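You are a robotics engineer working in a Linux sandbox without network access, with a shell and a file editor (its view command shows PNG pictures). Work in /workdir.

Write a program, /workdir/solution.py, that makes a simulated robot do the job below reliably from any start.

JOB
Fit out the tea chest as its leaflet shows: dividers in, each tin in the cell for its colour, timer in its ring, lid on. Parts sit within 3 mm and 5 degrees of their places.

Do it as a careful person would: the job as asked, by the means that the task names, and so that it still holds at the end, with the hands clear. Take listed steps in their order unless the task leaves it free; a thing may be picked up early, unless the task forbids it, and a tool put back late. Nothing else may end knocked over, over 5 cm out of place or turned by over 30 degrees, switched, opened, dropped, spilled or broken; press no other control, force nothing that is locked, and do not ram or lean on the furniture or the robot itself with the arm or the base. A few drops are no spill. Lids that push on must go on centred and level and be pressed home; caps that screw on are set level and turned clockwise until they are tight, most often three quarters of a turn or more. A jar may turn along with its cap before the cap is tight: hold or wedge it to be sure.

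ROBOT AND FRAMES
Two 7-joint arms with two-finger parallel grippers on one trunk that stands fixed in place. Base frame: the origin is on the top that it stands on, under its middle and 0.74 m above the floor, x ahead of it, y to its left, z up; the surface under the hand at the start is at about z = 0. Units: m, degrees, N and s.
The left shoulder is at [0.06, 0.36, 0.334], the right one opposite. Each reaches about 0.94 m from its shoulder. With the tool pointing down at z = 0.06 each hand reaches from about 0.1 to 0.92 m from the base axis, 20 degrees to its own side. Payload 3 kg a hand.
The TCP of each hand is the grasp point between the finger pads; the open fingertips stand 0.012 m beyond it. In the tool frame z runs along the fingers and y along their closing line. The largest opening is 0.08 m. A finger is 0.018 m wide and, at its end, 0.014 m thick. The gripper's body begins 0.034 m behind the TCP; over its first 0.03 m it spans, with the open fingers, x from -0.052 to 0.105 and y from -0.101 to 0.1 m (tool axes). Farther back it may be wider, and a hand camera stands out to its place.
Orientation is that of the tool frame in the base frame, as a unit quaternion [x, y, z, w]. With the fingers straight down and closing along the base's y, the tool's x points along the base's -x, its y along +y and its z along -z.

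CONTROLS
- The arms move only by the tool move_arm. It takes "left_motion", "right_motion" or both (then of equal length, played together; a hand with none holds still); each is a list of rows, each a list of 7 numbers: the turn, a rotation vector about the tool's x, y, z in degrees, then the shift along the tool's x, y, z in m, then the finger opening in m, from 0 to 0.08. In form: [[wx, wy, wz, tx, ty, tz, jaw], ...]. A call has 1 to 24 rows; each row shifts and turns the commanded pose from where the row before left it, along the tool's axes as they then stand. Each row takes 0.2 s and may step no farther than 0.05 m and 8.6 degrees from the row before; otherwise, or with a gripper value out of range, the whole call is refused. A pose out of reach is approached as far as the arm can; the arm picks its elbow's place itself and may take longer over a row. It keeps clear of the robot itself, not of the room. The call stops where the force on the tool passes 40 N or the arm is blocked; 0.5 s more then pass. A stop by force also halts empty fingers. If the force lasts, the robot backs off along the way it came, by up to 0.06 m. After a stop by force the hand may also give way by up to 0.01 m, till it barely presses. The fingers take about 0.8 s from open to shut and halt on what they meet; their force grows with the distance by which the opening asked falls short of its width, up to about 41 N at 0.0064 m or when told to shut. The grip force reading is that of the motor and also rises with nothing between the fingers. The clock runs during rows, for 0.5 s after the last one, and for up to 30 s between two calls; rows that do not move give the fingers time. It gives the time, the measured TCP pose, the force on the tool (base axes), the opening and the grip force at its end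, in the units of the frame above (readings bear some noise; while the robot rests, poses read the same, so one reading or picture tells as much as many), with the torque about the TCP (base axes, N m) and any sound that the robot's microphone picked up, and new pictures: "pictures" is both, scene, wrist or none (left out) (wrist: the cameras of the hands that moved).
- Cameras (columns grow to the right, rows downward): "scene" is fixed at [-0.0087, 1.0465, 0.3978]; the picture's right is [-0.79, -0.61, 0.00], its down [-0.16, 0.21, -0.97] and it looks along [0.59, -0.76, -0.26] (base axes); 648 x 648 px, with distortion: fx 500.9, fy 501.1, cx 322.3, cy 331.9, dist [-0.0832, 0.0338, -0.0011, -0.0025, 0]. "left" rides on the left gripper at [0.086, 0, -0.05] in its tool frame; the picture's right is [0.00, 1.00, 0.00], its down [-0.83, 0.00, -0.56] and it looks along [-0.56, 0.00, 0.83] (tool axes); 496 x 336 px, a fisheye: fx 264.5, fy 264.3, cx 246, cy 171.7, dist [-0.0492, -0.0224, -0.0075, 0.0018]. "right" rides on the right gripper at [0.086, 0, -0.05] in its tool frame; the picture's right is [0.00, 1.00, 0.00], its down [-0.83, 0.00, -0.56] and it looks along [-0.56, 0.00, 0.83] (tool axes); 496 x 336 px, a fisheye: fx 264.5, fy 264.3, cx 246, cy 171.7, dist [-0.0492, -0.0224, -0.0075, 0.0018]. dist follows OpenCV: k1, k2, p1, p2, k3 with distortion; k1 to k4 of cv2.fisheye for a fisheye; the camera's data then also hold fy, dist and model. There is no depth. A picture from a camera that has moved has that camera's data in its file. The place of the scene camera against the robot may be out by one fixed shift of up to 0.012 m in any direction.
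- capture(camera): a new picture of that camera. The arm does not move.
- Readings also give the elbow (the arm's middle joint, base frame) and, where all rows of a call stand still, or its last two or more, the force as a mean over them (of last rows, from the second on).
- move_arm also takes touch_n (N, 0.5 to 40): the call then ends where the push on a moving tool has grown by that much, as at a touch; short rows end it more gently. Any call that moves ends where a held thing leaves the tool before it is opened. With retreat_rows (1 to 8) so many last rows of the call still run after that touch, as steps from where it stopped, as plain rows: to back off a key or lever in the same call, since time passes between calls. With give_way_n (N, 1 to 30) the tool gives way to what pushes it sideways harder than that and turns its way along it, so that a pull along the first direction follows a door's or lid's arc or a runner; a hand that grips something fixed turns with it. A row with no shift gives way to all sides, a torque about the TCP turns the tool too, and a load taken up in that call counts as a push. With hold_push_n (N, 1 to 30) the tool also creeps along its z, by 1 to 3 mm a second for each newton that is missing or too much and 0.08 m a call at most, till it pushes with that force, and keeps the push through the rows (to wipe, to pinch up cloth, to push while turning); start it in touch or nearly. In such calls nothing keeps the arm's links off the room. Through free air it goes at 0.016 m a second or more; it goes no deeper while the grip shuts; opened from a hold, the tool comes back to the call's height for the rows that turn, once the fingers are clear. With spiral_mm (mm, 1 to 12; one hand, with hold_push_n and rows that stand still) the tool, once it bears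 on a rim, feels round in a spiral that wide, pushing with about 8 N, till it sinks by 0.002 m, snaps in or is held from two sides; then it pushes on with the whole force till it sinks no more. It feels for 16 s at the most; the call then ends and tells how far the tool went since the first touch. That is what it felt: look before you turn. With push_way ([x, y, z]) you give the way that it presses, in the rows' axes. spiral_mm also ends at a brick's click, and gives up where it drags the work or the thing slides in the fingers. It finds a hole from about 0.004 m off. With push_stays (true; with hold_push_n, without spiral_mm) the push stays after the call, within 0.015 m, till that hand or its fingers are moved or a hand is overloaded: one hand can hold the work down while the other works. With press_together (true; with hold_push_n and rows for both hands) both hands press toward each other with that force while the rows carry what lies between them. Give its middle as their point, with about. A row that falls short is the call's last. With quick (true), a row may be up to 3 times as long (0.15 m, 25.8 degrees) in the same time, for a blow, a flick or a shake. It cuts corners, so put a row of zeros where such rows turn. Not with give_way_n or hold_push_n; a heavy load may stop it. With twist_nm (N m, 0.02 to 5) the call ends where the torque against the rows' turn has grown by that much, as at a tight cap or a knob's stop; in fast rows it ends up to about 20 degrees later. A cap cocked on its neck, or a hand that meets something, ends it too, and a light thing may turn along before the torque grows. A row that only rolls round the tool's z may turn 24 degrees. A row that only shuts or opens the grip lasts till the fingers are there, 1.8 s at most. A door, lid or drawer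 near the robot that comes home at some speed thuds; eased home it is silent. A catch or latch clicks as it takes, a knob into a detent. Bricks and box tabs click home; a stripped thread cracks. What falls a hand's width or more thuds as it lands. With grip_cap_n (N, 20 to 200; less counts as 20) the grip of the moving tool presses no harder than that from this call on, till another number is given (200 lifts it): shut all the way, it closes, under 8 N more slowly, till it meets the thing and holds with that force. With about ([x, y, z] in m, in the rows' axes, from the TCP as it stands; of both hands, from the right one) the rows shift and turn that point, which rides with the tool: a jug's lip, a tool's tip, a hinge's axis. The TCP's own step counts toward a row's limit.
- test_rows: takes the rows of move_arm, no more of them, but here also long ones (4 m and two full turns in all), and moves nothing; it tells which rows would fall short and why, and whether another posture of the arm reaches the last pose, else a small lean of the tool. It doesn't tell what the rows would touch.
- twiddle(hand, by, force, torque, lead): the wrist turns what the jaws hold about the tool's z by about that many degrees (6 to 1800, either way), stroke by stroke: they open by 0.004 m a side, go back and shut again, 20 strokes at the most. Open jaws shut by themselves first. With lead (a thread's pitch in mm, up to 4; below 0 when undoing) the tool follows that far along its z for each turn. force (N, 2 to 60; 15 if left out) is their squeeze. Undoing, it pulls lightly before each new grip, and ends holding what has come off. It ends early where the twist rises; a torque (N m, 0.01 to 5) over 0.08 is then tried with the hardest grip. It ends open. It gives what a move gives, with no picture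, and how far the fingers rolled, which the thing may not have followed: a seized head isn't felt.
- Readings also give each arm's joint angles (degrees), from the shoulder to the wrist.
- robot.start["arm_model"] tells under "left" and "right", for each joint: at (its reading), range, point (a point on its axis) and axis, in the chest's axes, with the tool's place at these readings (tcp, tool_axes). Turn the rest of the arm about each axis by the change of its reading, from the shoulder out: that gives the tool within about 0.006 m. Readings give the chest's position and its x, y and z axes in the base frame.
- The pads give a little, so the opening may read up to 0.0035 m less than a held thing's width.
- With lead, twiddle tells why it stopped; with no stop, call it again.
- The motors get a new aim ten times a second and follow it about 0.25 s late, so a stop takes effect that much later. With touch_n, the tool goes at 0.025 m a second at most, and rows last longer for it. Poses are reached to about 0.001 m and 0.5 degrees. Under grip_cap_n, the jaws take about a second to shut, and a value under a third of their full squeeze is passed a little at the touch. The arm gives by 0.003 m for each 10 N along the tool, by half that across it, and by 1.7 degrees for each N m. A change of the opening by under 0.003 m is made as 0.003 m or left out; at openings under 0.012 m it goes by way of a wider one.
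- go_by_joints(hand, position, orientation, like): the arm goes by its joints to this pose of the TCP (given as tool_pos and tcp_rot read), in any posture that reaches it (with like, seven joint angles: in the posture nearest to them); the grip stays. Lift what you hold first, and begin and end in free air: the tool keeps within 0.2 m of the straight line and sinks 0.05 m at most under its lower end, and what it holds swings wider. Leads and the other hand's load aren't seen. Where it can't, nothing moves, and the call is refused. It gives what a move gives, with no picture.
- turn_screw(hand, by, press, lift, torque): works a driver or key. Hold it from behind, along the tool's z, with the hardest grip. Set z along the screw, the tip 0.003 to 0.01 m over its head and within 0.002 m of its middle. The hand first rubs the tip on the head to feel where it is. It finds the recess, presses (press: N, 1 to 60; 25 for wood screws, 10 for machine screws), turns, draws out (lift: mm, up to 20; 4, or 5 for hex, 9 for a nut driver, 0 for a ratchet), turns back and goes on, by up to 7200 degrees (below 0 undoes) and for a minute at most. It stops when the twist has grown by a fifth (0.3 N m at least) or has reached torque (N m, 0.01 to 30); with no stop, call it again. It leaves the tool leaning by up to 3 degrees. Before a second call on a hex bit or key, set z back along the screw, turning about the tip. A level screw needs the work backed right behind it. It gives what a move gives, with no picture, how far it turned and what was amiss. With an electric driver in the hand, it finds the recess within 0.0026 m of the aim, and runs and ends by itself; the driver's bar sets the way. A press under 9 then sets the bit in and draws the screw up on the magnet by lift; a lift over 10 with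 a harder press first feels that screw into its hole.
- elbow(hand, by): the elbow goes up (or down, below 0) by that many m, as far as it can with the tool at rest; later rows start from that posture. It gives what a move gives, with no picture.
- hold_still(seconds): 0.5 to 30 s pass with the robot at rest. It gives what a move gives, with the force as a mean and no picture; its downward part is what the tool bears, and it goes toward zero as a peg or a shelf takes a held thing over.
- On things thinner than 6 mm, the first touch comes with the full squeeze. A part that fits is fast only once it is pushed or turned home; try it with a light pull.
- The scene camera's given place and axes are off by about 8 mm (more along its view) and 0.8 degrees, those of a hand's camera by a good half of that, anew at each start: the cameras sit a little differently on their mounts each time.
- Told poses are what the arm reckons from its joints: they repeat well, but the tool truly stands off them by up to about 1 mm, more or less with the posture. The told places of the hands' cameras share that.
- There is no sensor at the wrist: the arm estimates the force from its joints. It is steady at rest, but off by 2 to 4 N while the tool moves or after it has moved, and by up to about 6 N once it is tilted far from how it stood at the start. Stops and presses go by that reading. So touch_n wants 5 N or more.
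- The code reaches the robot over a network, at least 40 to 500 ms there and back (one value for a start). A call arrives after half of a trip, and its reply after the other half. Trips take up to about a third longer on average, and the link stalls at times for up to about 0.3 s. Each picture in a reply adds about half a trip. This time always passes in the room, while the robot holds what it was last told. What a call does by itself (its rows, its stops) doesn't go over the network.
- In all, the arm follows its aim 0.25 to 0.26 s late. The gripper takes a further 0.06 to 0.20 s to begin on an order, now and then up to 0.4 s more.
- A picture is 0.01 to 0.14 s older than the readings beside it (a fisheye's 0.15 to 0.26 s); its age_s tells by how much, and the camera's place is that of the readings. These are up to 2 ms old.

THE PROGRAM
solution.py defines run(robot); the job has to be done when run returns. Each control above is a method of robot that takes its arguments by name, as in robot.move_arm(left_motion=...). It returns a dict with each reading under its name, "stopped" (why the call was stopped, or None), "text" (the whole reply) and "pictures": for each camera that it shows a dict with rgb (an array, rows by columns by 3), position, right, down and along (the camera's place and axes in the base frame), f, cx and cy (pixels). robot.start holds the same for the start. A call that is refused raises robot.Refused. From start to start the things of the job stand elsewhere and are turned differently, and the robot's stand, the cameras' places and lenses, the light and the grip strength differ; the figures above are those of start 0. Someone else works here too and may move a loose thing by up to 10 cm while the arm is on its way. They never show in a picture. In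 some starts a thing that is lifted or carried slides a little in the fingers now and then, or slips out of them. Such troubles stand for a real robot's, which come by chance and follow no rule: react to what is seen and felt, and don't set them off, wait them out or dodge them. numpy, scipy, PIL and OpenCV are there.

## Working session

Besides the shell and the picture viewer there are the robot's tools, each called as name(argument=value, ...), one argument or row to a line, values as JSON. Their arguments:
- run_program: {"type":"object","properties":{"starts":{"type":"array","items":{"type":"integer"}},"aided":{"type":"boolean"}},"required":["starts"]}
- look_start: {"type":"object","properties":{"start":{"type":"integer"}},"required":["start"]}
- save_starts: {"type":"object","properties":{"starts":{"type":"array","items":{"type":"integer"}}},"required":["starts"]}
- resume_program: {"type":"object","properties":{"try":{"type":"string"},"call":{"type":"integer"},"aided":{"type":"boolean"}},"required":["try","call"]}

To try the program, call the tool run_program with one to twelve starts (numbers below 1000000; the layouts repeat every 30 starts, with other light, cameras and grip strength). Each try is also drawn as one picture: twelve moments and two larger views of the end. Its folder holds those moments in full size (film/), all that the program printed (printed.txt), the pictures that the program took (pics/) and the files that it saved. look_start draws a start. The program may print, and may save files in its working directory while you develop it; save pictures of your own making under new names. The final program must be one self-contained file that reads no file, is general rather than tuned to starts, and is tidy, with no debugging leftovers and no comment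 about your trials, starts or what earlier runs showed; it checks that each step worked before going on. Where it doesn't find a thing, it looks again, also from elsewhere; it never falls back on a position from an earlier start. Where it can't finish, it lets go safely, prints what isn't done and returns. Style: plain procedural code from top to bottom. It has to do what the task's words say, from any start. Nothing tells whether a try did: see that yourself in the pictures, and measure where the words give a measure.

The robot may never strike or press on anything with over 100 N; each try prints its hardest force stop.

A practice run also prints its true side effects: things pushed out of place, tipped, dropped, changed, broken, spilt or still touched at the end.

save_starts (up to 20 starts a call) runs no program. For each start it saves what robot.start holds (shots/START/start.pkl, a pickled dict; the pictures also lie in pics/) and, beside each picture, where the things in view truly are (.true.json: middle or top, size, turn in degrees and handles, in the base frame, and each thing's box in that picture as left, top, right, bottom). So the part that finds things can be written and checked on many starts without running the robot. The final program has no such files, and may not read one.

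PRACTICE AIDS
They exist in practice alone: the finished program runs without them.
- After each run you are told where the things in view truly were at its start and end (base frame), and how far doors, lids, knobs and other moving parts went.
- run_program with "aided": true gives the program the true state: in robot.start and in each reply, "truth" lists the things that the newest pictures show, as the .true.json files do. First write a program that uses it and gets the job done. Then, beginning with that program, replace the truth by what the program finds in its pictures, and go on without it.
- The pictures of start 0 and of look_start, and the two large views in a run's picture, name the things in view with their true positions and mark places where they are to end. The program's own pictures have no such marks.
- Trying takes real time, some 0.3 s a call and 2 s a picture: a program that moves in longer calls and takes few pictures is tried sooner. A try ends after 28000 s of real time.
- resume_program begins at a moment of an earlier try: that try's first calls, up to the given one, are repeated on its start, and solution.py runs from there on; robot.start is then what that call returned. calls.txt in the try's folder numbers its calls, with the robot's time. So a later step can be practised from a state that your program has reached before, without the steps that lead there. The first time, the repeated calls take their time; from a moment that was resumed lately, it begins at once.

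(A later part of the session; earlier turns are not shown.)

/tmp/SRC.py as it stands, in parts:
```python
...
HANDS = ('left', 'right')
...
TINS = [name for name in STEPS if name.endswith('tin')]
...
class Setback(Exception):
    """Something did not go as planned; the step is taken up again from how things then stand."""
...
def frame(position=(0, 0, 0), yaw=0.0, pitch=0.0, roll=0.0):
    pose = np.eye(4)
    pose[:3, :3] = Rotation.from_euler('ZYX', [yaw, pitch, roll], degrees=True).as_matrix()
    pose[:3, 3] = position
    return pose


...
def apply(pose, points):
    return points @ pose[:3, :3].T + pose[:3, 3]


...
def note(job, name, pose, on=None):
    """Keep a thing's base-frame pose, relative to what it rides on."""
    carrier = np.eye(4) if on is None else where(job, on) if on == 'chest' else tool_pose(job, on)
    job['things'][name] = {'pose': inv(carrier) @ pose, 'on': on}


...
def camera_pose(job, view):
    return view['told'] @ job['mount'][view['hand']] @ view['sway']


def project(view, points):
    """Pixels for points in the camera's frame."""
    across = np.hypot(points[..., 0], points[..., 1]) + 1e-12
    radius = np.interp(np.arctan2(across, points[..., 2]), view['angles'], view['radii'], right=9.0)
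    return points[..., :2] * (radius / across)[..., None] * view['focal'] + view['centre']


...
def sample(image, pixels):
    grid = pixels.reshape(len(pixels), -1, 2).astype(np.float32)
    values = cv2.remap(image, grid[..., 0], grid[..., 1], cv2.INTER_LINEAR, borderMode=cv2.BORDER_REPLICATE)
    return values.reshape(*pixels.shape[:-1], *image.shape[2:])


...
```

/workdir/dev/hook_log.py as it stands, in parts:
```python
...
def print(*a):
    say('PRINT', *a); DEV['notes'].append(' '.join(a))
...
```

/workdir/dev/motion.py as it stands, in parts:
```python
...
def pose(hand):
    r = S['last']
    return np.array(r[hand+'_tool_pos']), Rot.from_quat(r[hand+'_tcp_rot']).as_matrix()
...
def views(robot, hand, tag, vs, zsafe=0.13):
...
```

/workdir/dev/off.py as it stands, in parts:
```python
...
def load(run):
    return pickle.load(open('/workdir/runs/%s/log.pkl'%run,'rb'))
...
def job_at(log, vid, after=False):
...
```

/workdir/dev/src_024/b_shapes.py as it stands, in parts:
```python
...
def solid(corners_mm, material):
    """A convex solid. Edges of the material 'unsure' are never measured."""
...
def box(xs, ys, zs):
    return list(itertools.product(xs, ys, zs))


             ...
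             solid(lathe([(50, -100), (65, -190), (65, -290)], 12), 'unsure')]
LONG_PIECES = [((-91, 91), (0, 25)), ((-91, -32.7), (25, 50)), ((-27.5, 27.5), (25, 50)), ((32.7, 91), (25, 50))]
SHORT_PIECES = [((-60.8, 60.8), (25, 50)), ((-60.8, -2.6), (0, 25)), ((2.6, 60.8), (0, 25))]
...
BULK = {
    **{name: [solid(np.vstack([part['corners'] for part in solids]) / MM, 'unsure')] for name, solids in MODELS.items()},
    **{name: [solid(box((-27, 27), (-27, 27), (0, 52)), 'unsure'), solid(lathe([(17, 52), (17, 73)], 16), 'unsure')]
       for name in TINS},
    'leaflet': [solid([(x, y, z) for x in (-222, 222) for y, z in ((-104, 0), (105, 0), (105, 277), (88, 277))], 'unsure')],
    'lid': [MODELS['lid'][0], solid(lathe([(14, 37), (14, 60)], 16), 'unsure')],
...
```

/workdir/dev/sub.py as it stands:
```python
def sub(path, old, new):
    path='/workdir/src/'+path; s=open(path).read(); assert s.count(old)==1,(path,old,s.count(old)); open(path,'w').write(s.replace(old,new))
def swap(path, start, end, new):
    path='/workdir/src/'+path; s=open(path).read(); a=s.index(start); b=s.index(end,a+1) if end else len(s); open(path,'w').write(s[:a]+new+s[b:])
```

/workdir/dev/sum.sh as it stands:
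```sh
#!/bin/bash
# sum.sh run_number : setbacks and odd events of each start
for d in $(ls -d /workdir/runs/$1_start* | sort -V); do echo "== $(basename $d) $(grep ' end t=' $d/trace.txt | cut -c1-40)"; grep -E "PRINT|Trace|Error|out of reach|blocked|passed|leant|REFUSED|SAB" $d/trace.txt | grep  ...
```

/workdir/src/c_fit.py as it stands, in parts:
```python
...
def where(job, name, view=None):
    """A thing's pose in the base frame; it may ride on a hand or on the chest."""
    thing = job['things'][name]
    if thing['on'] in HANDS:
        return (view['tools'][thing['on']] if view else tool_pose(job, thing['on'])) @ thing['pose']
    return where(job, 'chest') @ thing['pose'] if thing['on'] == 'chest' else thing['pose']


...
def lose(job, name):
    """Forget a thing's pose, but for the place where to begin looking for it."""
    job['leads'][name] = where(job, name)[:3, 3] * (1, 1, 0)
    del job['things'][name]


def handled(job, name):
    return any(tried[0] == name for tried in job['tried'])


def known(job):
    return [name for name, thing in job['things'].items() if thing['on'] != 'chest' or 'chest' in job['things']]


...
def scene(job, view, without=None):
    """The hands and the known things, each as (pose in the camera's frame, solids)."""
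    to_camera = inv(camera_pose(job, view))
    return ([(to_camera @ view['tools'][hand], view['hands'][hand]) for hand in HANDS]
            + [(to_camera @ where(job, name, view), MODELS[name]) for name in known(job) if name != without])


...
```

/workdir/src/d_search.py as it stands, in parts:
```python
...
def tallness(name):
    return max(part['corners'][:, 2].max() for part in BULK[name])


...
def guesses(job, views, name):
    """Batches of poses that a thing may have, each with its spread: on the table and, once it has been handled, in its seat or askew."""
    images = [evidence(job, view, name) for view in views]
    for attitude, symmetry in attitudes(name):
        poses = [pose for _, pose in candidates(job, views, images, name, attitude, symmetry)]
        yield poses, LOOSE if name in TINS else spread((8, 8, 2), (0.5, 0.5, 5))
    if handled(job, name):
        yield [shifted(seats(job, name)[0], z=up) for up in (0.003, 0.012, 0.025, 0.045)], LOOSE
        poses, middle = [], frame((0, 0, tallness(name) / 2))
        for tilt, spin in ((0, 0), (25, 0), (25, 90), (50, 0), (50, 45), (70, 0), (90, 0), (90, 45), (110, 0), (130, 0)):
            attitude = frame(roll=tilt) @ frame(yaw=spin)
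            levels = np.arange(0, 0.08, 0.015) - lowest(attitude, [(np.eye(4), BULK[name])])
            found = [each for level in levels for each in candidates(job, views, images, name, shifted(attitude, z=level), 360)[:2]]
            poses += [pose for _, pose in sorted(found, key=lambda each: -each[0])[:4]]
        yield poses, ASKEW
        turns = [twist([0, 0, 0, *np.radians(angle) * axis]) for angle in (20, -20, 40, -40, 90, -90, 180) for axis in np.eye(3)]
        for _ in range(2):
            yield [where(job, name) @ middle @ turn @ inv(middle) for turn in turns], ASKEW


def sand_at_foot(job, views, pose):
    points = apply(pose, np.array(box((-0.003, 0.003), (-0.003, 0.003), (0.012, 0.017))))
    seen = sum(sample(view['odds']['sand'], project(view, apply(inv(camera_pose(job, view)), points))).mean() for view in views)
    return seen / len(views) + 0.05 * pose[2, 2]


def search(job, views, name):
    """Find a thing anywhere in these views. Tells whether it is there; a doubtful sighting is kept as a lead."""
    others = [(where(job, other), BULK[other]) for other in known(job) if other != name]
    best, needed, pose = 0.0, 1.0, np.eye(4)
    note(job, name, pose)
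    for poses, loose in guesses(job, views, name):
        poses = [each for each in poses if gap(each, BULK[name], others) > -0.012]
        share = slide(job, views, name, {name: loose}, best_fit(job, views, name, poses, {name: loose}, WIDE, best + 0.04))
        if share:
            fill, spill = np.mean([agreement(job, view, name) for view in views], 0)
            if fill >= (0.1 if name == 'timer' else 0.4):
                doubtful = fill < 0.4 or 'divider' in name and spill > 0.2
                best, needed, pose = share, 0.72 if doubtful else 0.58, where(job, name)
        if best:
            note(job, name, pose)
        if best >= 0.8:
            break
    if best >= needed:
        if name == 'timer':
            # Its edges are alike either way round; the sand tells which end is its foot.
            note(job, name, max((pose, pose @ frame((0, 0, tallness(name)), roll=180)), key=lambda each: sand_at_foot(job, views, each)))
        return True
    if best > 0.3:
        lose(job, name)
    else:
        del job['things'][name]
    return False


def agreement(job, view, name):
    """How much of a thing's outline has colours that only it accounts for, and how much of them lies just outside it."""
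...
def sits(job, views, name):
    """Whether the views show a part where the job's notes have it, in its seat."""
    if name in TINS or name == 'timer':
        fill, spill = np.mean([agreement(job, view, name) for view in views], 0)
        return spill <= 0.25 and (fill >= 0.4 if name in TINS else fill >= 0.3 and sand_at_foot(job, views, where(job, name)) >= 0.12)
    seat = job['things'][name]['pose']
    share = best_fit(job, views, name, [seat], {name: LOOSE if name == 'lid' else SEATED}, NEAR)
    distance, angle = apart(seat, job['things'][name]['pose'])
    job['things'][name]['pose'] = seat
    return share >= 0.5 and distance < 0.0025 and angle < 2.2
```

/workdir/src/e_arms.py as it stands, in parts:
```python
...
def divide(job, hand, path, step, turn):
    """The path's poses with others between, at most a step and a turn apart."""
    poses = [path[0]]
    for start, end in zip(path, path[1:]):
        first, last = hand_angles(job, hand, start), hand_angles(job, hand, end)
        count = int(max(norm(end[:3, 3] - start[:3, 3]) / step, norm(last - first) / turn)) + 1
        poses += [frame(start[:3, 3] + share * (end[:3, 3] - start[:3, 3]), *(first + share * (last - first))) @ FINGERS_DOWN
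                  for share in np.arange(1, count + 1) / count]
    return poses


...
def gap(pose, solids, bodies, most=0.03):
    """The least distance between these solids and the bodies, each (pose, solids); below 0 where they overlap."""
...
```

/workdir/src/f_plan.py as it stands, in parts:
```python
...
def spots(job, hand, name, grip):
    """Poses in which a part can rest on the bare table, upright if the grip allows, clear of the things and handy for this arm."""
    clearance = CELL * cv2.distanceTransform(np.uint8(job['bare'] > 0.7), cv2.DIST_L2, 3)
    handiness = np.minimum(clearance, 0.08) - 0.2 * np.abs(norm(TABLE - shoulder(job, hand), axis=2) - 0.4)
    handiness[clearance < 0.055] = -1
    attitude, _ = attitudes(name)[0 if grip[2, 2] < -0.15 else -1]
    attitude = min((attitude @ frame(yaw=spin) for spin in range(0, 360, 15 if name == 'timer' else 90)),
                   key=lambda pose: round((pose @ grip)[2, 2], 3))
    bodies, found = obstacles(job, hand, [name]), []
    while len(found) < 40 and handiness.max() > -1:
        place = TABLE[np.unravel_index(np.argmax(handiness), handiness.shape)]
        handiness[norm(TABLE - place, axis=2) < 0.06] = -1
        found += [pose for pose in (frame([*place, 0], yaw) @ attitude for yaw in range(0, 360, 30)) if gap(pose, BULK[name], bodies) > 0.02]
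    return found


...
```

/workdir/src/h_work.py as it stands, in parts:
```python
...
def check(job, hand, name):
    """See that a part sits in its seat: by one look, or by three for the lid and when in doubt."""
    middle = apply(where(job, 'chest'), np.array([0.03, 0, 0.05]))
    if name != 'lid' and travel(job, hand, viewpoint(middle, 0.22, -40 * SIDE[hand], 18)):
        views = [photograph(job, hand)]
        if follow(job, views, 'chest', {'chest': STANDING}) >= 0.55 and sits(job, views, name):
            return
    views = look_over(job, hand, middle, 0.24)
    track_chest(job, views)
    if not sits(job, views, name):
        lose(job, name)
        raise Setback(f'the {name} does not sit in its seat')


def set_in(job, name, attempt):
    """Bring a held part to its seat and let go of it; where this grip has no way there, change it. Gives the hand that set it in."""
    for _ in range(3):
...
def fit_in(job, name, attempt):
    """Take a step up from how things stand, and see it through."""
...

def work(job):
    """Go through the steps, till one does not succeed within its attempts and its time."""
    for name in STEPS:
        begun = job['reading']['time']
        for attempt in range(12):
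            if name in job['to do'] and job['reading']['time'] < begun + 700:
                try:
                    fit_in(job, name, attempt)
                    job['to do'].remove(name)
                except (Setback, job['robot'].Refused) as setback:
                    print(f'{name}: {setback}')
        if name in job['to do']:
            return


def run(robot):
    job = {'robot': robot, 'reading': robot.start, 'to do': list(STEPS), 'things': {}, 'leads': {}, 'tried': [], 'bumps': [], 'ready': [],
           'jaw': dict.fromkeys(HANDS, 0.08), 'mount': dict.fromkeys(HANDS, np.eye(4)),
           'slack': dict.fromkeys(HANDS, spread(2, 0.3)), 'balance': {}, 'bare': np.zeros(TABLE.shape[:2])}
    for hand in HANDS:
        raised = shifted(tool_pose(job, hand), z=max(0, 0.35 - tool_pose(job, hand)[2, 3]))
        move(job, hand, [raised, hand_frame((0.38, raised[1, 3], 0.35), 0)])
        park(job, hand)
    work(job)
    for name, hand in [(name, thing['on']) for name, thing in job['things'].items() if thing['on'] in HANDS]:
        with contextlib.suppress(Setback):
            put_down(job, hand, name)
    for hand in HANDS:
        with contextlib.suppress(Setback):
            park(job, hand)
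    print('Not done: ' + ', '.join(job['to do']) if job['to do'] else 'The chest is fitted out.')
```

View /workdir/v/o.png

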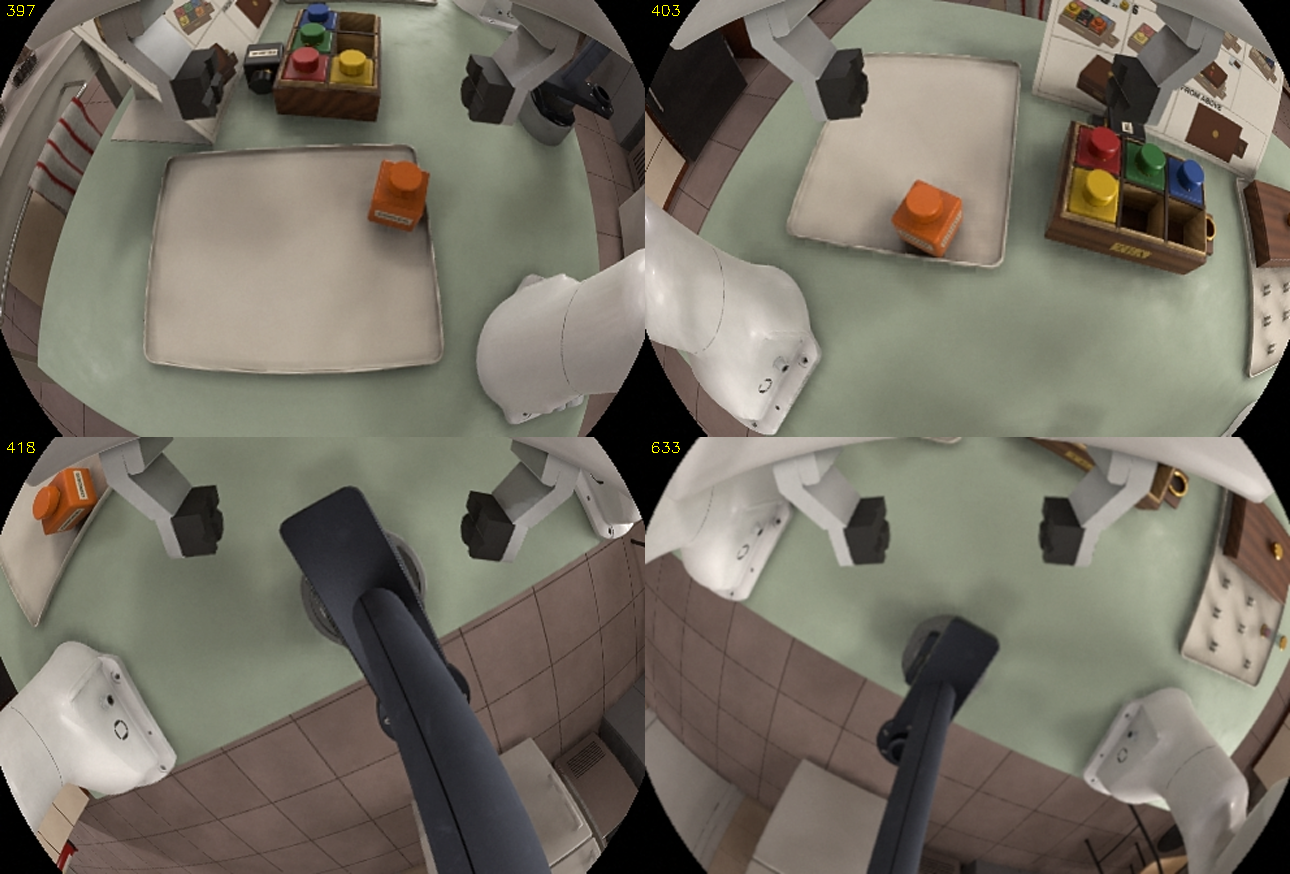

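```bash
cd /workdir/dev; python - <<'E'
from sub import *
sub('b_shapes.py',"LONG_PIECES = ","STAND = [solid(box((-150, 95), (-60, 60), (0, 200)), 'unsure')]\nLONG_PIECES = ")
sub('c_fit.py','''    """The hands and the known things, each as (pose in the camera's frame, solids)."""''','''    """The robot's stand, the hands and the known things, each as (pose in the camera's frame, solids)."""''')
sub('c_fit.py',"    return ([(to_camera @ view['tools'][hand], view['hands'][hand]) for hand in HANDS]","    return ([(to_camera, STAND)] + [(to_camera @ view['tools'][hand], view['hands'][hand]) for hand in HANDS]")
sub('d_search.py',"    others = [(where(job, other), BULK[other]) for other in known(job) if other != name]\n    best, needed","    others = [(np.eye(4), STAND)] + [(where(job, other), BULK[other]) for other in known(job) if other != name]\n    best, needed")
sub('d_search.py',"if gap(each, BULK[name], others) > -0.012]","if gap(each, BULK[name], others) > -0.012 and (name != 'lid' or each[2, 2] > 0.3)]")
sub('d_search.py',"    if handled(job, name):","    if handled(job, name) and len(views) > 1:")
sub('e_arms.py',"        count = int(max(norm(end[:3, 3] - start[:3, 3]) / step, norm(last - first) / turn)) + 1\n","        yaw, pitch, roll = np.abs(last - first)\n        count = int(max(norm(end[:3, 3] - start[:3, 3]) / step, np.hypot(yaw + roll, pitch) / turn)) + 1\n")
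sub('f_plan.py',"np.minimum(clearance, 0.08) - 0.2 *","np.minimum(clearance, 0.13) - 0.2 *")
sub('h_work.py',"""        raise Setback(f'the {name} does not sit in its seat')
""","""        raise Setback(f'the {name} does not sit in its seat')
    if name == 'lid' and not sits(job, views, 'timer'):
        lose(job, 'timer')
        job['to do'].append('timer')
""")
sub('h_work.py','''"""See that a part sits in its seat: by one look, or by three for the lid and when in doubt."""''','''"""See that a part sits in its seat: by one look, or by three when in doubt and for the lid, beside which the timer must still stand."""''')
swap('h_work.py',"def work(job):","def run(",'''def work(job):
    """Go through the steps, till one does not succeed within its attempts and its time."""
    attempt, begun = 0, job['reading']['time']
    while job['to do'] and attempt < 14 and job['reading']['time'] < begun + 1500:
        name = job['to do'][0]
        try:
            fit_in(job, name, attempt)
            job['to do'].remove(name)
            attempt, begun = 0, job['reading']['time']
        except (Setback, job['robot'].Refused) as setback:
            print(f'{name}: {setback}')
            attempt += 1


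''')
E
python tsearch3.py 025_start65:397,400,403:black_tin 025_start75:816,819,822:lid | cut -c1-100
cat > /tmp/t.py <<'E'
import sys,re; sys.path.insert(0,'/workdir/dev')
from off import *
for d in sorted(glob.glob('/workdir/runs/02[145]_start*')):
    run=d.split('/')[-1]; log=load(run)
    F=[f for f in log if f[0]=='fit' and f[4]==['chest'] and len(f[1])==3 and f[2].get('lid',{}).get('on')=='chest']
    if F:
        f=F[-1]; job,_=job_at(log,f[1][0][0]); job['things']=f[2]; views=[]
        for i,sw in f[1]: v=job_at(log,i)[1]; v['sway']=sw; views.append(v)
        print(run[:3],run[-2:],sits(job,views,'timer'),np.mean([agreement(job,v,'timer') for v in views],0).round(2),'%.2f'%sand_at_foot(job,views,where(job,'timer')),end=' | ')
E
python /tmp/t.py
```

```text
025_start65:397,400,403:black_tin True 112s 
   0.52 (443.2 50.7 1.1 | 8.4 -1.7 -3.0) 0.38 0.53 0.07 
   0.55 (442.9 61.1 29.2 | 2.4 1.1 86.5) 0.43 0.47 0.15 
   0.54 (323.5 -7.8 33.3 | -84.9 -3.0 -1.1) 0.01 0.00 0.02 
   0.84 (452.2 -6.3 26.3 | -169.9 -0.9 88.6) 0.47 0.67 0.18
025_start75:816,819,822:lid True 130s 
   0.32 (408.1 -165.5 3.0 | 102.3 -0.0 0.2) 0.60 0.69 0.52 - 
   0.75 (402.3 -161.2 29.8 | 103.8 -15.7 -0.5) 0.61 0.75 0.49 - -
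021 43 True [0.62 0.07] 0.31 | 021 44 True [0.63 0.09] 0.18 | 021 45 True [0.65 0.07] 0.25 | 021 46 True [0.65 0.11] 0.27 | 021 47 False [0.62 0.06] 0.12 | 021 49 True [0.64 0.09] 0.18 | 021 52 True [0.66 0.08] 0.30 | 024 64 True [0.59 0.09] 0.13 | 024 68 False [0.61 0.08] 0.06 | 024 69 True [0.68 0.07] 0.41 | 024 70 False [0.57 0.08] 0.06 | 025 66 True [0.62 0.07] 0.21 | 025 67 True [0.65 0.07] 0.20 | 025 71 True [0.62 0.06] 0.33 | 025 72 False [0.58 0.06] 0.10 | 025 75 False [0.   0.06] 0.06 | 025 76 True [0.62 0.08] 0.21 | 025 77 True [0.57 0.09] 0.16 | 
```

```bash
cd /workdir/dev; python - <<'E'
from sub import *
swap('d_search.py',"def sand_at_foot(","def search(",'''def sand_at_foot(job, views, pose):
    """How plainly the best of these views shows sand just over the foot of a timer in this pose."""
    points = apply(pose, np.array(box((-0.003, 0.003), (-0.003, 0.003), (0.012, 0.017))))
    return max(sample(view['odds']['sand'], project(view, apply(inv(camera_pose(job, view)), points))).mean() for view in views)


''')
sub('d_search.py',"""            # Its edges are alike either way round; the sand tells which end is its foot.
            note(job, name, max((pose, pose @ frame((0, 0, tallness(name)), roll=180)), key=lambda each: sand_at_foot(job, views, each)))
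""","""            # Its edges are alike either way round; the sand tells which end is its foot.
            either = (pose, pose @ frame((0, 0, tallness(name)), roll=180))
            note(job, name, max(either, key=lambda each: sand_at_foot(job, views, each) + 0.05 * each[2, 2]))
""")
sub('d_search.py',"where(job, name)) >= 0.12)","where(job, name)) >= 0.06)")
E
python /tmp/t.py; uptime
```

```text
021 43 True [0.62 0.07] 0.59 | 021 44 True [0.63 0.09] 0.34 | 021 45 True [0.65 0.07] 0.52 | 021 46 True [0.65 0.11] 0.60 | 021 47 True [0.62 0.06] 0.12 | 021 49 True [0.64 0.09] 0.30 | 021 52 True [0.66 0.08] 0.57 | 024 64 True [0.59 0.09] 0.17 | 024 68 False [0.61 0.08] 0.02 | 024 69 True [0.68 0.07] 0.95 | 024 70 False [0.57 0.08] 0.04 | 025 66 True [0.62 0.07] 0.43 | 025 67 True [0.65 0.07] 0.40 | 025 71 True [0.62 0.06] 0.75 | 025 72 True [0.58 0.06] 0.11 | 025 75 False [0.   0.06] 0.02 | 025 76 True [0.62 0.08] 0.44 | 025 77 True [0.57 0.09] 0.26 |  09:04:22 up 16:18,  0 users,  load average: 1.02, 0.66, 0.30
```

```bash
cd /workdir/dev; python - <<'E'
from sub import *
swap('d_search.py',"        return spill <= 0.25 and (","    seat = job['things'][name]['pose']","        return fill >= (0.4 if name in TINS else 0.3) and spill <= 0.25\n")
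E
cd ..; dev/build.sh dev/hook_log.py
```

```text
1558 lines
```

run_program(
  starts=[78,79,80,81,82,83,84,85,86,87,88,89],
)

```text
start 78: the program ran to its end; ended at 1257 s after 611 calls; force stops 0; side effects: none; picture: runs/026_start78/film.png
truly, at the start (base frame, m): tea chest middle [0.348, -0.058, 0.031], turned -95.0 degrees; long divider middle [0.218, -0.401, 0.029], turned -78.0 degrees; short divider middle [0.258, -0.35, 0.029], turned 12.0 degrees; short divider middle [0.306, -0.339, 0.029], turned 12.0 degrees; red tea tin middle [0.421, 0.367, 0.041], turned 7.0 degrees; green tea tin middle [0.328, 0.305, 0.041], turned 66.0 degrees; blue tea tin middle [0.476, 0.276, 0.041], turned -112.0 degrees; yellow tea tin middle [0.253, 0.287, 0.041], turned -79.0 degrees; black tea tin middle [0.364, 0.211, 0.041], turned -79.0 degrees; orange tea tin middle [0.272, 0.193, 0.041], turned -79.0 degrees; sand timer middle [0.325, -0.494, 0.039], turned -124.0 degrees; tea chest lid middle [0.417, -0.348, 0.034], turned -78.0 degrees; tea chest leaflet middle [0.581, -0.059, 0.133], turned -90.0 degrees; instant coffee jar lid middle [0.92, 0.22, 0.256], turned 180.0 degrees; parts tray middle [0.356, 0.272, 0.007], turned -79.0 degrees; instant coffee jar middle [0.92, 0.22, 0.19], turned 180.0 degrees
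truly, at the end (base frame, m): tea chest middle [0.348, -0.058, 0.031], turned -95.0 degrees; long divider middle [0.35, -0.035, 0.035], turned 85.0 degrees; red tea tin middle [0.385, 0.023, 0.047], turned -95.0 degrees; green tea tin middle [0.381, -0.037, 0.047], turned -5.0 degrees; yellow tea tin middle [0.326, 0.027, 0.047], turned 175.0 degrees; black tea tin middle [0.321, -0.032, 0.047], turned 175.0 degrees; sand timer middle [0.34, -0.159, 0.045], turned -38.0 degrees; tea chest lid middle [0.351, -0.035, 0.084], turned -95.0 degrees
1 setbacks; ['The chest is fitted out.']

start 79: the program ran to its end; ended at 1105 s after 522 calls; force stops 0; side effects: none; picture: runs/026_start79/film.png
truly, at the start (base frame, m): tea chest middle [0.295, 0.05, 0.031], turned -90.0 degrees; long divider middle [0.223, -0.342, 0.029], turned -74.0 degrees; short divider middle [0.26, -0.288, 0.029], turned 16.0 degrees; short divider middle [0.308, -0.274, 0.029], turned 16.0 degrees; red tea tin middle [0.422, 0.481, 0.041], turned -158.0 degrees; green tea tin middle [0.331, 0.41, 0.041], turned -93.0 degrees; blue tea tin middle [0.464, 0.358, 0.041], turned -11.0 degrees; yellow tea tin middle [0.225, 0.402, 0.041], turned 26.0 degrees; black tea tin middle [0.354, 0.305, 0.041], turned -78.0 degrees; orange tea tin middle [0.262, 0.285, 0.041], turned -78.0 degrees; sand timer middle [0.407, -0.403, 0.039], turned 20.0 degrees; tea chest lid middle [0.418, -0.274, 0.034], turned -74.0 degrees; tea chest leaflet middle [0.562, 0.026, 0.133], turned -86.0 degrees; filter hopper middle [0.93, 0.04, 0.313], turned 40.0 degrees; water filter jug middle [0.946, 0.054, 0.225], turned 40.0 degrees; filter jug lid middle [0.93, 0.04, 0.393],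 turned 40.0 degrees
truly, at the end (base frame, m): tea chest middle [0.295, 0.05, 0.031], turned -90.0 degrees; long divider middle [0.295, 0.074, 0.035], turned 90.0 degrees; short divider middle [0.296, 0.104, 0.035], turned 90.0 degrees; red tea tin middle [0.325, 0.135, 0.047], turned 90.0 degrees; green tea tin middle [0.325, 0.074, 0.047], turned -180.0 degrees; yellow tea tin middle [0.265, 0.135, 0.047], turned -90.0 degrees; black tea tin middle [0.265, 0.074, 0.047], turned 180.0 degrees; sand timer middle [0.296, -0.05, 0.045], turned 124.0 degrees; tea chest lid middle [0.295, 0.074, 0.084], turned -90.0 degrees
0 setbacks; ['The chest is fitted out.']

start 80: the program ran to its end; ended at 1217 s after 691 calls; force stops 0; side effects: none; picture: runs/026_start80/film.png
truly, at the start (base frame, m): tea chest middle [0.295, 0.15, 0.031], turned -90.0 degrees; long divider middle [0.216, -0.2, 0.029], turned -80.0 degrees; short divider middle [0.257, -0.149, 0.029], turned 10.0 degrees; short divider middle [0.306, -0.14, 0.029], turned 10.0 degrees; red tea tin middle [0.419, 0.581, 0.046], turned -118.0 degrees; green tea tin middle [0.329, 0.563, 0.041], turned -79.0 degrees; blue tea tin middle [0.446, 0.424, 0.041], turned -78.0 degrees; yellow tea tin middle [0.242, 0.479, 0.041], turned -78.0 degrees; black tea tin middle [0.354, 0.405, 0.041], turned -78.0 degrees; orange tea tin middle [0.262, 0.385, 0.041], turned -78.0 degrees; sand timer middle [0.302, -0.263, 0.039], turned -80.0 degrees; tea chest lid middle [0.416, -0.153, 0.034], turned -80.0 degrees; tea chest leaflet middle [0.59, 0.132, 0.133], turned -91.0 degrees; parts tray middle [0.345, 0.465, 0.007], turned -78.0 degrees; parts tray middle [0.341, -0.177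, 0.01], turned -80.0 degrees
truly, at the end (base frame, m): tea chest middle [0.295, 0.15, 0.031], turned -90.0 degrees; long divider middle [0.295, 0.174, 0.035], turned -90.0 degrees; red tea tin middle [0.325, 0.235, 0.047], turned 90.0 degrees; green tea tin middle [0.325, 0.174, 0.047], turned -180.0 degrees; yellow tea tin middle [0.265, 0.234, 0.047], turned -180.0 degrees; black tea tin middle [0.265, 0.174, 0.047], turned -180.0 degrees; tea chest lid middle [0.295, 0.173, 0.084], turned -90.0 degrees
3 setbacks; ['The chest is fitted out.']

start 81: the program ran to its end; ended at 1036 s after 524 calls; force stops 0; side effects: none; picture: runs/026_start81/film.png
truly, at the start (base frame, m): tea chest middle [0.368, 0.057, 0.031], turned -96.0 degrees; long divider middle [0.216, -0.344, 0.029], turned -78.0 degrees; short divider middle [0.256, -0.292, 0.029], turned 12.0 degrees; short divider middle [0.305, -0.281, 0.029], turned 12.0 degrees; red tea tin middle [0.419, 0.462, 0.041], turned 12.0 degrees; green tea tin middle [0.349, 0.404, 0.041], turned -81.0 degrees; blue tea tin middle [0.468, 0.328, 0.041], turned 18.0 degrees; yellow tea tin middle [0.234, 0.395, 0.041], turned 177.0 degrees; black tea tin middle [0.395, 0.28, 0.041], turned 101.0 degrees; orange tea tin middle [0.271, 0.294, 0.041], turned -81.0 degrees; sand timer middle [0.305, -0.404, 0.039], turned -78.0 degrees; tea chest lid middle [0.415, -0.29, 0.034], turned -78.0 degrees; tea chest leaflet middle [0.579, 0.0, 0.133], turned -89.0 degrees; filter hopper middle [0.93, 0.04, 0.313], turned 40.0 degrees; water filter jug middle [0.946, 0.054, 0.225], turned 40.0 degrees; filter jug lid middle [0.93, 0.04, 0.393], turned 40.0 degrees
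truly, at the end (base frame, m): tea chest middle [0.368, 0.057, 0.031], turned -96.0 degrees; long divider middle [0.37, 0.08, 0.035], turned 84.0 degrees; short divider middle [0.373, 0.11, 0.035], turned 84.0 degrees; red tea tin middle [0.406, 0.137, 0.047], turned -96.0 degrees; green tea tin middle [0.399, 0.077, 0.047], turned 174.0 degrees; yellow tea tin middle [0.346, 0.142, 0.047], turned 85.0 degrees; black tea tin middle [0.341, 0.084, 0.047], turned 85.0 degrees; sand timer middle [0.357, -0.043, 0.045], turned 21.0 degrees; tea chest lid middle [0.371, 0.08, 0.084], turned -96.0 degrees
1 setbacks; ['The chest is fitted out.']

start 82: the program ran to its end; ended at 1219 s after 562 calls; force stops 0; side effects: none; picture: runs/026_start82/film.png
truly, at the start (base frame, m): tea chest middle [0.371, -0.053, 0.031], turned -84.0 degrees; long divider middle [0.221, -0.416, 0.029], turned -78.0 degrees; short divider middle [0.262, -0.365, 0.029], turned 12.0 degrees; short divider middle [0.311, -0.355, 0.029], turned 12.0 degrees; red tea tin middle [0.482, 0.335, 0.041], turned -72.0 degrees; green tea tin middle [0.337, 0.338, 0.041], turned -6.0 degrees; blue tea tin middle [0.5, 0.222, 0.041], turned -22.0 degrees; yellow tea tin middle [0.256, 0.294, 0.041], turned 127.0 degrees; black tea tin middle [0.399, 0.265, 0.041], turned -162.0 degrees; orange tea tin middle [0.284, 0.186, 0.041], turned -82.0 degrees; sand timer middle [0.309, -0.478, 0.039], turned -78.0 degrees; tea chest lid middle [0.421, -0.365, 0.034], turned -78.0 degrees; tea chest leaflet middle [0.589, -0.077, 0.133], turned -90.0 degrees; parts tray middle [0.373, 0.26, 0.007], turned -82.0 degrees; parts tray middle [0.347, -0.39, 0.01], turned -78.0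 degrees; filter hopper middle [0.93, -0.06, 0.313], turned 40.0 degrees
truly, at the end (base frame, m): tea chest middle [0.371, -0.053, 0.031], turned -84.0 degrees; long divider middle [0.369, -0.03, 0.035], turned 96.0 degrees; red tea tin middle [0.393, 0.034, 0.047], turned -174.0 degrees; green tea tin middle [0.398, -0.027, 0.047], turned -84.0 degrees; yellow tea tin middle [0.333, 0.028, 0.047], turned 96.0 degrees; black tea tin middle [0.339, -0.032, 0.047], turned 95.0 degrees; sand timer middle [0.381, -0.153, 0.045], turned 18.0 degrees; tea chest lid middle [0.369, -0.03, 0.084], turned -84.0 degrees
1 setbacks; ['The chest is fitted out.']

start 83: the program ran to its end; ended at 1237 s after 611 calls; force stops 0; side effects: none; picture: runs/026_start83/film.png
truly, at the start (base frame, m): tea chest middle [0.341, -0.058, 0.031], turned -95.0 degrees; long divider middle [0.22, -0.391, 0.029], turned -78.0 degrees; short divider middle [0.26, -0.34, 0.029], turned 12.0 degrees; short divider middle [0.309, -0.329, 0.029], turned 12.0 degrees; red tea tin middle [0.432, 0.376, 0.041], turned -89.0 degrees; green tea tin middle [0.325, 0.362, 0.041], turned 22.0 degrees; blue tea tin middle [0.422, 0.248, 0.041], turned -158.0 degrees; yellow tea tin middle [0.22, 0.312, 0.041], turned -126.0 degrees; black tea tin middle [0.348, 0.206, 0.041], turned -78.0 degrees; orange tea tin middle [0.262, 0.185, 0.041], turned -78.0 degrees; sand timer middle [0.476, -0.493, 0.035], turned 154.0 degrees; tea chest lid middle [0.419, -0.339, 0.034], turned -78.0 degrees; tea chest leaflet middle [0.585, -0.05, 0.133], turned -90.0 degrees; instant coffee jar lid middle [0.92, 0.22, 0.256], turned 180.0 degrees; instant coffee jar middle [0.92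, 0.22, 0.19], turned 180.0 degrees; coffee bean jar lid middle [0.92, 0.1, 0.256], turned 180.0 degrees
truly, at the end (base frame, m): tea chest middle [0.341, -0.058, 0.031], turned -95.0 degrees; long divider middle [0.343, -0.034, 0.035], turned 85.0 degrees; short divider middle [0.346, -0.004, 0.035], turned -95.0 degrees; red tea tin middle [0.379, 0.023, 0.047], turned 174.0 degrees; green tea tin middle [0.374, -0.037, 0.047], turned -95.0 degrees; yellow tea tin middle [0.319, 0.028, 0.047], turned 85.0 degrees; black tea tin middle [0.312, -0.031, 0.047], turned 174.0 degrees; sand timer middle [0.331, -0.157, 0.045], turned -122.0 degrees; tea chest lid middle [0.343, -0.035, 0.084], turned -95.0 degrees
0 setbacks; ['The chest is fitted out.']

start 84: the program ran to its end; ended at 1000 s after 505 calls; force stops 0; side effects: none; picture: runs/026_start84/film.png
truly, at the start (base frame, m): tea chest middle [0.295, 0.0, 0.031], turned -90.0 degrees; long divider middle [0.22, -0.341, 0.029], turned -78.0 degrees; short divider middle [0.26, -0.29, 0.029], turned 12.0 degrees; short divider middle [0.309, -0.279, 0.029], turned 12.0 degrees; red tea tin middle [0.425, 0.378, 0.041], turned 159.0 degrees; green tea tin middle [0.341, 0.351, 0.041], turned 96.0 degrees; blue tea tin middle [0.47, 0.29, 0.041], turned -149.0 degrees; black tea tin middle [0.354, 0.255, 0.041], turned -78.0 degrees; sand timer middle [0.391, -0.423, 0.039], turned 58.0 degrees; tea chest lid middle [0.419, -0.289, 0.034], turned -78.0 degrees; tea chest leaflet middle [0.585, 0.0, 0.133], turned -90.0 degrees; instant coffee jar lid middle [0.92, 0.27, 0.256], turned 180.0 degrees; parts tray middle [0.345, -0.315, 0.01], turned -78.0 degrees; instant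 coffee jar middle [0.92, 0.27, 0.19], turned 180.0 degrees; frappe glass middle [0.93, 0.44, 0.208], turned 38.0 degrees; coffee bean jar lid middle [0.92, 0.15, 0.256], turned 180.0 degrees
truly, at the end (base frame, m): tea chest middle [0.296, -0.001, 0.031], turned -90.0 degrees; long divider middle [0.296, 0.023, 0.035], turned 90.0 degrees; red tea tin middle [0.326, 0.084, 0.047], turned 90.0 degrees; green tea tin middle [0.326, 0.024, 0.047], turned 1.0 degrees; yellow tea tin middle [0.266, 0.083, 0.047], turned 0.0 degrees; black tea tin middle [0.265, 0.022, 0.047], turned -180.0 degrees; sand timer middle [0.296, -0.102, 0.045], turned 148.0 degrees; tea chest lid middle [0.296, 0.022, 0.084], turned -90.0 degrees
0 setbacks; ['The chest is fitted out.']

start 85: the program ran to its end; ended at 1040 s after 584 calls; force stops 0; side effects: none; picture: runs/026_start85/film.png
truly, at the start (base frame, m): tea chest middle [0.317, 0.05, 0.031], turned -87.0 degrees; long divider middle [0.184, -0.328, 0.029], turned -78.0 degrees; short divider middle [0.224, -0.277, 0.029], turned 12.0 degrees; short divider middle [0.273, -0.266, 0.029], turned 12.0 degrees; red tea tin middle [0.428, 0.49, 0.041], turned 141.0 degrees; green tea tin middle [0.299, 0.495, 0.041], turned -118.0 degrees; blue tea tin middle [0.429, 0.363, 0.041], turned -80.0 degrees; yellow tea tin middle [0.208, 0.391, 0.041], turned -58.0 degrees; black tea tin middle [0.336, 0.347, 0.041], turned -80.0 degrees; orange tea tin middle [0.244, 0.331, 0.041], turned -80.0 degrees; sand timer middle [0.272, -0.389, 0.039], turned -78.0 degrees; tea chest lid middle [0.383, -0.275, 0.034], turned -78.0 degrees; tea chest leaflet middle [0.548, 0.014, 0.133], turned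 -90.0 degrees; filter hopper middle [0.88, 0.04, 0.313], turned 40.0 degrees; water filter jug middle [0.896, 0.054, 0.225], turned 40.0 degrees; parts tray middle [0.33, 0.408, 0.007], turned -80.0 degrees
truly, at the end (base frame, m): tea chest middle [0.317, 0.05, 0.031], turned -87.0 degrees; long divider middle [0.316, 0.074, 0.035], turned -87.0 degrees; red tea tin middle [0.343, 0.136, 0.047], turned 3.0 degrees; yellow tea tin middle [0.282, 0.132, 0.047], turned -177.0 degrees; sand timer middle [0.323, -0.05, 0.045], turned 15.0 degrees; tea chest lid middle [0.316, 0.074, 0.084], turned -87.0 degrees
3 setbacks; ['The chest is fitted out.']

start 86: the program ran to its end; ended at 1021 s after 575 calls; force stops 0; side effects: none; picture: runs/026_start86/film.png
truly, at the start (base frame, m): tea chest middle [0.332, 0.005, 0.031], turned -89.0 degrees; long divider middle [0.229, -0.401, 0.029], turned -74.0 degrees; short divider middle [0.265, -0.347, 0.029], turned 16.0 degrees; short divider middle [0.313, -0.333, 0.029], turned 16.0 degrees; red tea tin middle [0.403, 0.391, 0.041], turned 29.0 degrees; green tea tin middle [0.334, 0.348, 0.041], turned -78.0 degrees; blue tea tin middle [0.446, 0.274, 0.041], turned -78.0 degrees; yellow tea tin middle [0.222, 0.338, 0.041], turned 176.0 degrees; black tea tin middle [0.354, 0.255, 0.041], turned -78.0 degrees; orange tea tin middle [0.262, 0.235, 0.041], turned -78.0 degrees; sand timer middle [0.321, -0.455, 0.039], turned -74.0 degrees; tea chest lid middle [0.424, -0.333, 0.034], turned -74.0 degrees; tea chest leaflet middle [0.567, -0.033, 0.133], turned -86.0 degrees; filter hopper middle [0.93, -0.01, 0.313], turned 40.0 degrees; filter jug lid middle [0.93, -0.01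, 0.393], turned 40.0 degrees; water filter jug middle [0.946, 0.004, 0.225], turned 40.0 degrees
truly, at the end (base frame, m): tea chest middle [0.332, 0.006, 0.031], turned -89.0 degrees; long divider middle [0.332, 0.029, 0.035], turned 91.0 degrees; short divider middle [0.332, 0.059, 0.035], turned 91.0 degrees; red tea tin middle [0.361, 0.091, 0.047], turned -89.0 degrees; green tea tin middle [0.362, 0.029, 0.047], turned -180.0 degrees; yellow tea tin middle [0.301, 0.09, 0.047], turned 91.0 degrees; black tea tin middle [0.301, 0.029, 0.047], turned -180.0 degrees; sand timer middle [0.334, -0.095, 0.045], turned 32.0 degrees; tea chest lid middle [0.332, 0.029, 0.084], turned -89.0 degrees
2 setbacks; ['The chest is fitted out.']

start 87: the program ran to its end; ended at 957 s after 516 calls; force stops 0; side effects: none; picture: runs/026_start87/film.png
truly, at the start (base frame, m): tea chest middle [0.361, -0.054, 0.031], turned -81.0 degrees; long divider middle [0.215, -0.392, 0.029], turned -79.0 degrees; short divider middle [0.256, -0.341, 0.029], turned 11.0 degrees; short divider middle [0.305, -0.331, 0.029], turned 11.0 degrees; red tea tin middle [0.436, 0.378, 0.041], turned 20.0 degrees; green tea tin middle [0.327, 0.341, 0.041], turned -178.0 degrees; blue tea tin middle [0.483, 0.288, 0.041], turned -87.0 degrees; yellow tea tin middle [0.253, 0.287, 0.041], turned -75.0 degrees; black tea tin middle [0.378, 0.261, 0.041], turned -168.0 degrees; orange tea tin middle [0.278, 0.194, 0.041], turned -75.0 degrees; sand timer middle [0.302, -0.454, 0.039], turned -79.0 degrees; tea chest lid middle [0.415, -0.341, 0.034], turned -79.0 degrees; tea chest leaflet middle [0.583, -0.054, 0.133], turned -90.0 degrees; instant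 coffee jar lid middle [0.92, 0.22, 0.256], turned 180.0 degrees; instant coffee jar middle [0.92, 0.22, 0.19], turned 180.0 degrees; coffee bean jar lid middle [0.92, 0.1, 0.256], turned 180.0 degrees
truly, at the end (base frame, m): tea chest middle [0.361, -0.054, 0.031], turned -81.0 degrees; long divider middle [0.357, -0.03, 0.035], turned 99.0 degrees; red tea tin middle [0.377, 0.034, 0.047], turned -81.0 degrees; green tea tin middle [0.387, -0.025, 0.047], turned 98.0 degrees; blue tea tin middle [0.396, -0.086, 0.047], turned -172.0 degrees; yellow tea tin middle [0.318, 0.024, 0.047], turned -172.0 degrees; black tea tin middle [0.327, -0.035, 0.047], turned 98.0 degrees; sand timer middle [0.375, -0.153, 0.045], turned 5.0 degrees; tea chest lid middle [0.358, -0.03, 0.084], turned -82.0 degrees
0 setbacks; ['The chest is fitted out.']

start 88: the program ran to its end; ended at 1022 s after 512 calls; force stops 0; side effects: none; picture: runs/026_start88/film.png
truly, at the start (base frame, m): tea chest middle [0.314, -0.007, 0.031], turned -89.0 degrees; long divider middle [0.22, -0.341, 0.029], turned -78.0 degrees; short divider middle [0.309, -0.279, 0.029], turned 12.0 degrees; red tea tin middle [0.43, 0.422, 0.041], turned 160.0 degrees; green tea tin middle [0.317, 0.362, 0.041], turned -143.0 degrees; blue tea tin middle [0.469, 0.288, 0.041], turned -161.0 degrees; yellow tea tin middle [0.221, 0.305, 0.041], turned -98.0 degrees; black tea tin middle [0.354, 0.255, 0.041], turned -78.0 degrees; orange tea tin middle [0.262, 0.235, 0.041], turned -78.0 degrees; sand timer middle [0.506, -0.46, 0.035], turned 75.0 degrees; tea chest lid middle [0.419, -0.289, 0.034], turned -78.0 degrees; tea chest leaflet middle [0.585, 0.0, 0.133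], turned -90.0 degrees; filter hopper middle [0.93, -0.01, 0.313], turned 40.0 degrees; parts tray middle [0.345, 0.315, 0.007], turned -78.0 degrees; water filter jug middle [0.946, 0.004, 0.225], turned 40.0 degrees; filter jug lid middle [0.93, -0.01, 0.393], turned 40.0 degrees
truly, at the end (base frame, m): tea chest middle [0.315, -0.006, 0.031], turned -90.0 degrees; long divider middle [0.315, 0.017, 0.035], turned 90.0 degrees; red tea tin middle [0.345, 0.078, 0.047], turned 90.0 degrees; yellow tea tin middle [0.284, 0.078, 0.047], turned -179.0 degrees; black tea tin middle [0.285, 0.017, 0.047], turned -180.0 degrees; sand timer middle [0.315, -0.106, 0.045], turned 166.0 degrees; tea chest lid middle [0.315, 0.018, 0.084], turned -90.0 degrees
0 setbacks; ['The chest is fitted out.']

start 89: the program ran to its end; ended at 977 s after 521 calls; force stops 0; side effects: none; picture: runs/026_start89/film.png
truly, at the start (base frame, m): tea chest middle [0.295, 0.1, 0.031], turned -90.0 degrees; long divider middle [0.22, -0.241, 0.029], turned -78.0 degrees; short divider middle [0.26, -0.19, 0.029], turned 12.0 degrees; short divider middle [0.309, -0.179, 0.029], turned 12.0 degrees; red tea tin middle [0.426, 0.468, 0.041], turned -78.0 degrees; green tea tin middle [0.322, 0.495, 0.041], turned -77.0 degrees; blue tea tin middle [0.446, 0.374, 0.041], turned -78.0 degrees; yellow tea tin middle [0.224, 0.428, 0.041], turned -82.0 degrees; black tea tin middle [0.362, 0.378, 0.041], turned -177.0 degrees; orange tea tin middle [0.262, 0.335, 0.041], turned -78.0 degrees; sand timer middle [0.307, -0.302, 0.039], turned -78.0 degrees; tea chest lid middle [0.419, -0.189, 0.034], turned -78.0 degrees; filter hopper middle [0.93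, 0.09, 0.313], turned 40.0 degrees; filter jug lid middle [0.93, 0.09, 0.393], turned 40.0 degrees; tea chest leaflet middle [0.585, 0.1, 0.133], turned -90.0 degrees; water filter jug middle [0.946, 0.104, 0.225], turned 40.0 degrees
truly, at the end (base frame, m): tea chest middle [0.295, 0.101, 0.031], turned -90.0 degrees; long divider middle [0.296, 0.124, 0.035], turned -90.0 degrees; red tea tin middle [0.325, 0.185, 0.047], turned -180.0 degrees; green tea tin middle [0.325, 0.124, 0.047], turned -180.0 degrees; yellow tea tin middle [0.267, 0.184, 0.047], turned -180.0 degrees; black tea tin middle [0.265, 0.125, 0.047], turned 90.0 degrees; sand timer middle [0.296, 0.0, 0.045], turned 26.0 degrees; tea chest lid middle [0.295, 0.125, 0.084], turned -90.0 degrees
0 setbacks; ['The chest is fitted out.']
```

```bash
cd /workdir && dev/sum.sh 026 | head -150
```

```text
== 026_start78 611  end t=1257 real 1862
477  PRINT orange tin: the orange tin is not where it was
== 026_start79 522  end t=1104 real 1676
== 026_start80 691  end t=1216 real 1898
434  PRINT timer: the timer slipped out of the fingers
577  PRINT lid: the lid slipped out of the fingers
628  PRINT lid: the lid did not go down
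== 026_start81 524  end t=1035 real 1637
345  PRINT yellow tin: the yellow tin did not go down
== 026_start82 562  end t=1219 real 1922
 91  PRINT long divider: the long divider slipped out of the fingers
== 026_start83 611  end t=1237 real 1864
== 026_start84 505  end t=1000 real 1575
== 026_start85 584  end t=1040 real 1614
309  PRINT blue tin: the blue tin slipped out of the fingers
374  PRINT yellow tin: the yellow tin is not seen well in the fingers
== 026_start86 575  end t=1021 real 1558
335  PRINT yellow tin: the yellow tin is not where it was
443  PRINT orange tin: the orange tin slipped out of the fingers
== 026_start87 516  end t=957 real 1481
== 026_start88 512  end t=1022 real 1620
== 026_start89 521  end t=977 real 1553
```

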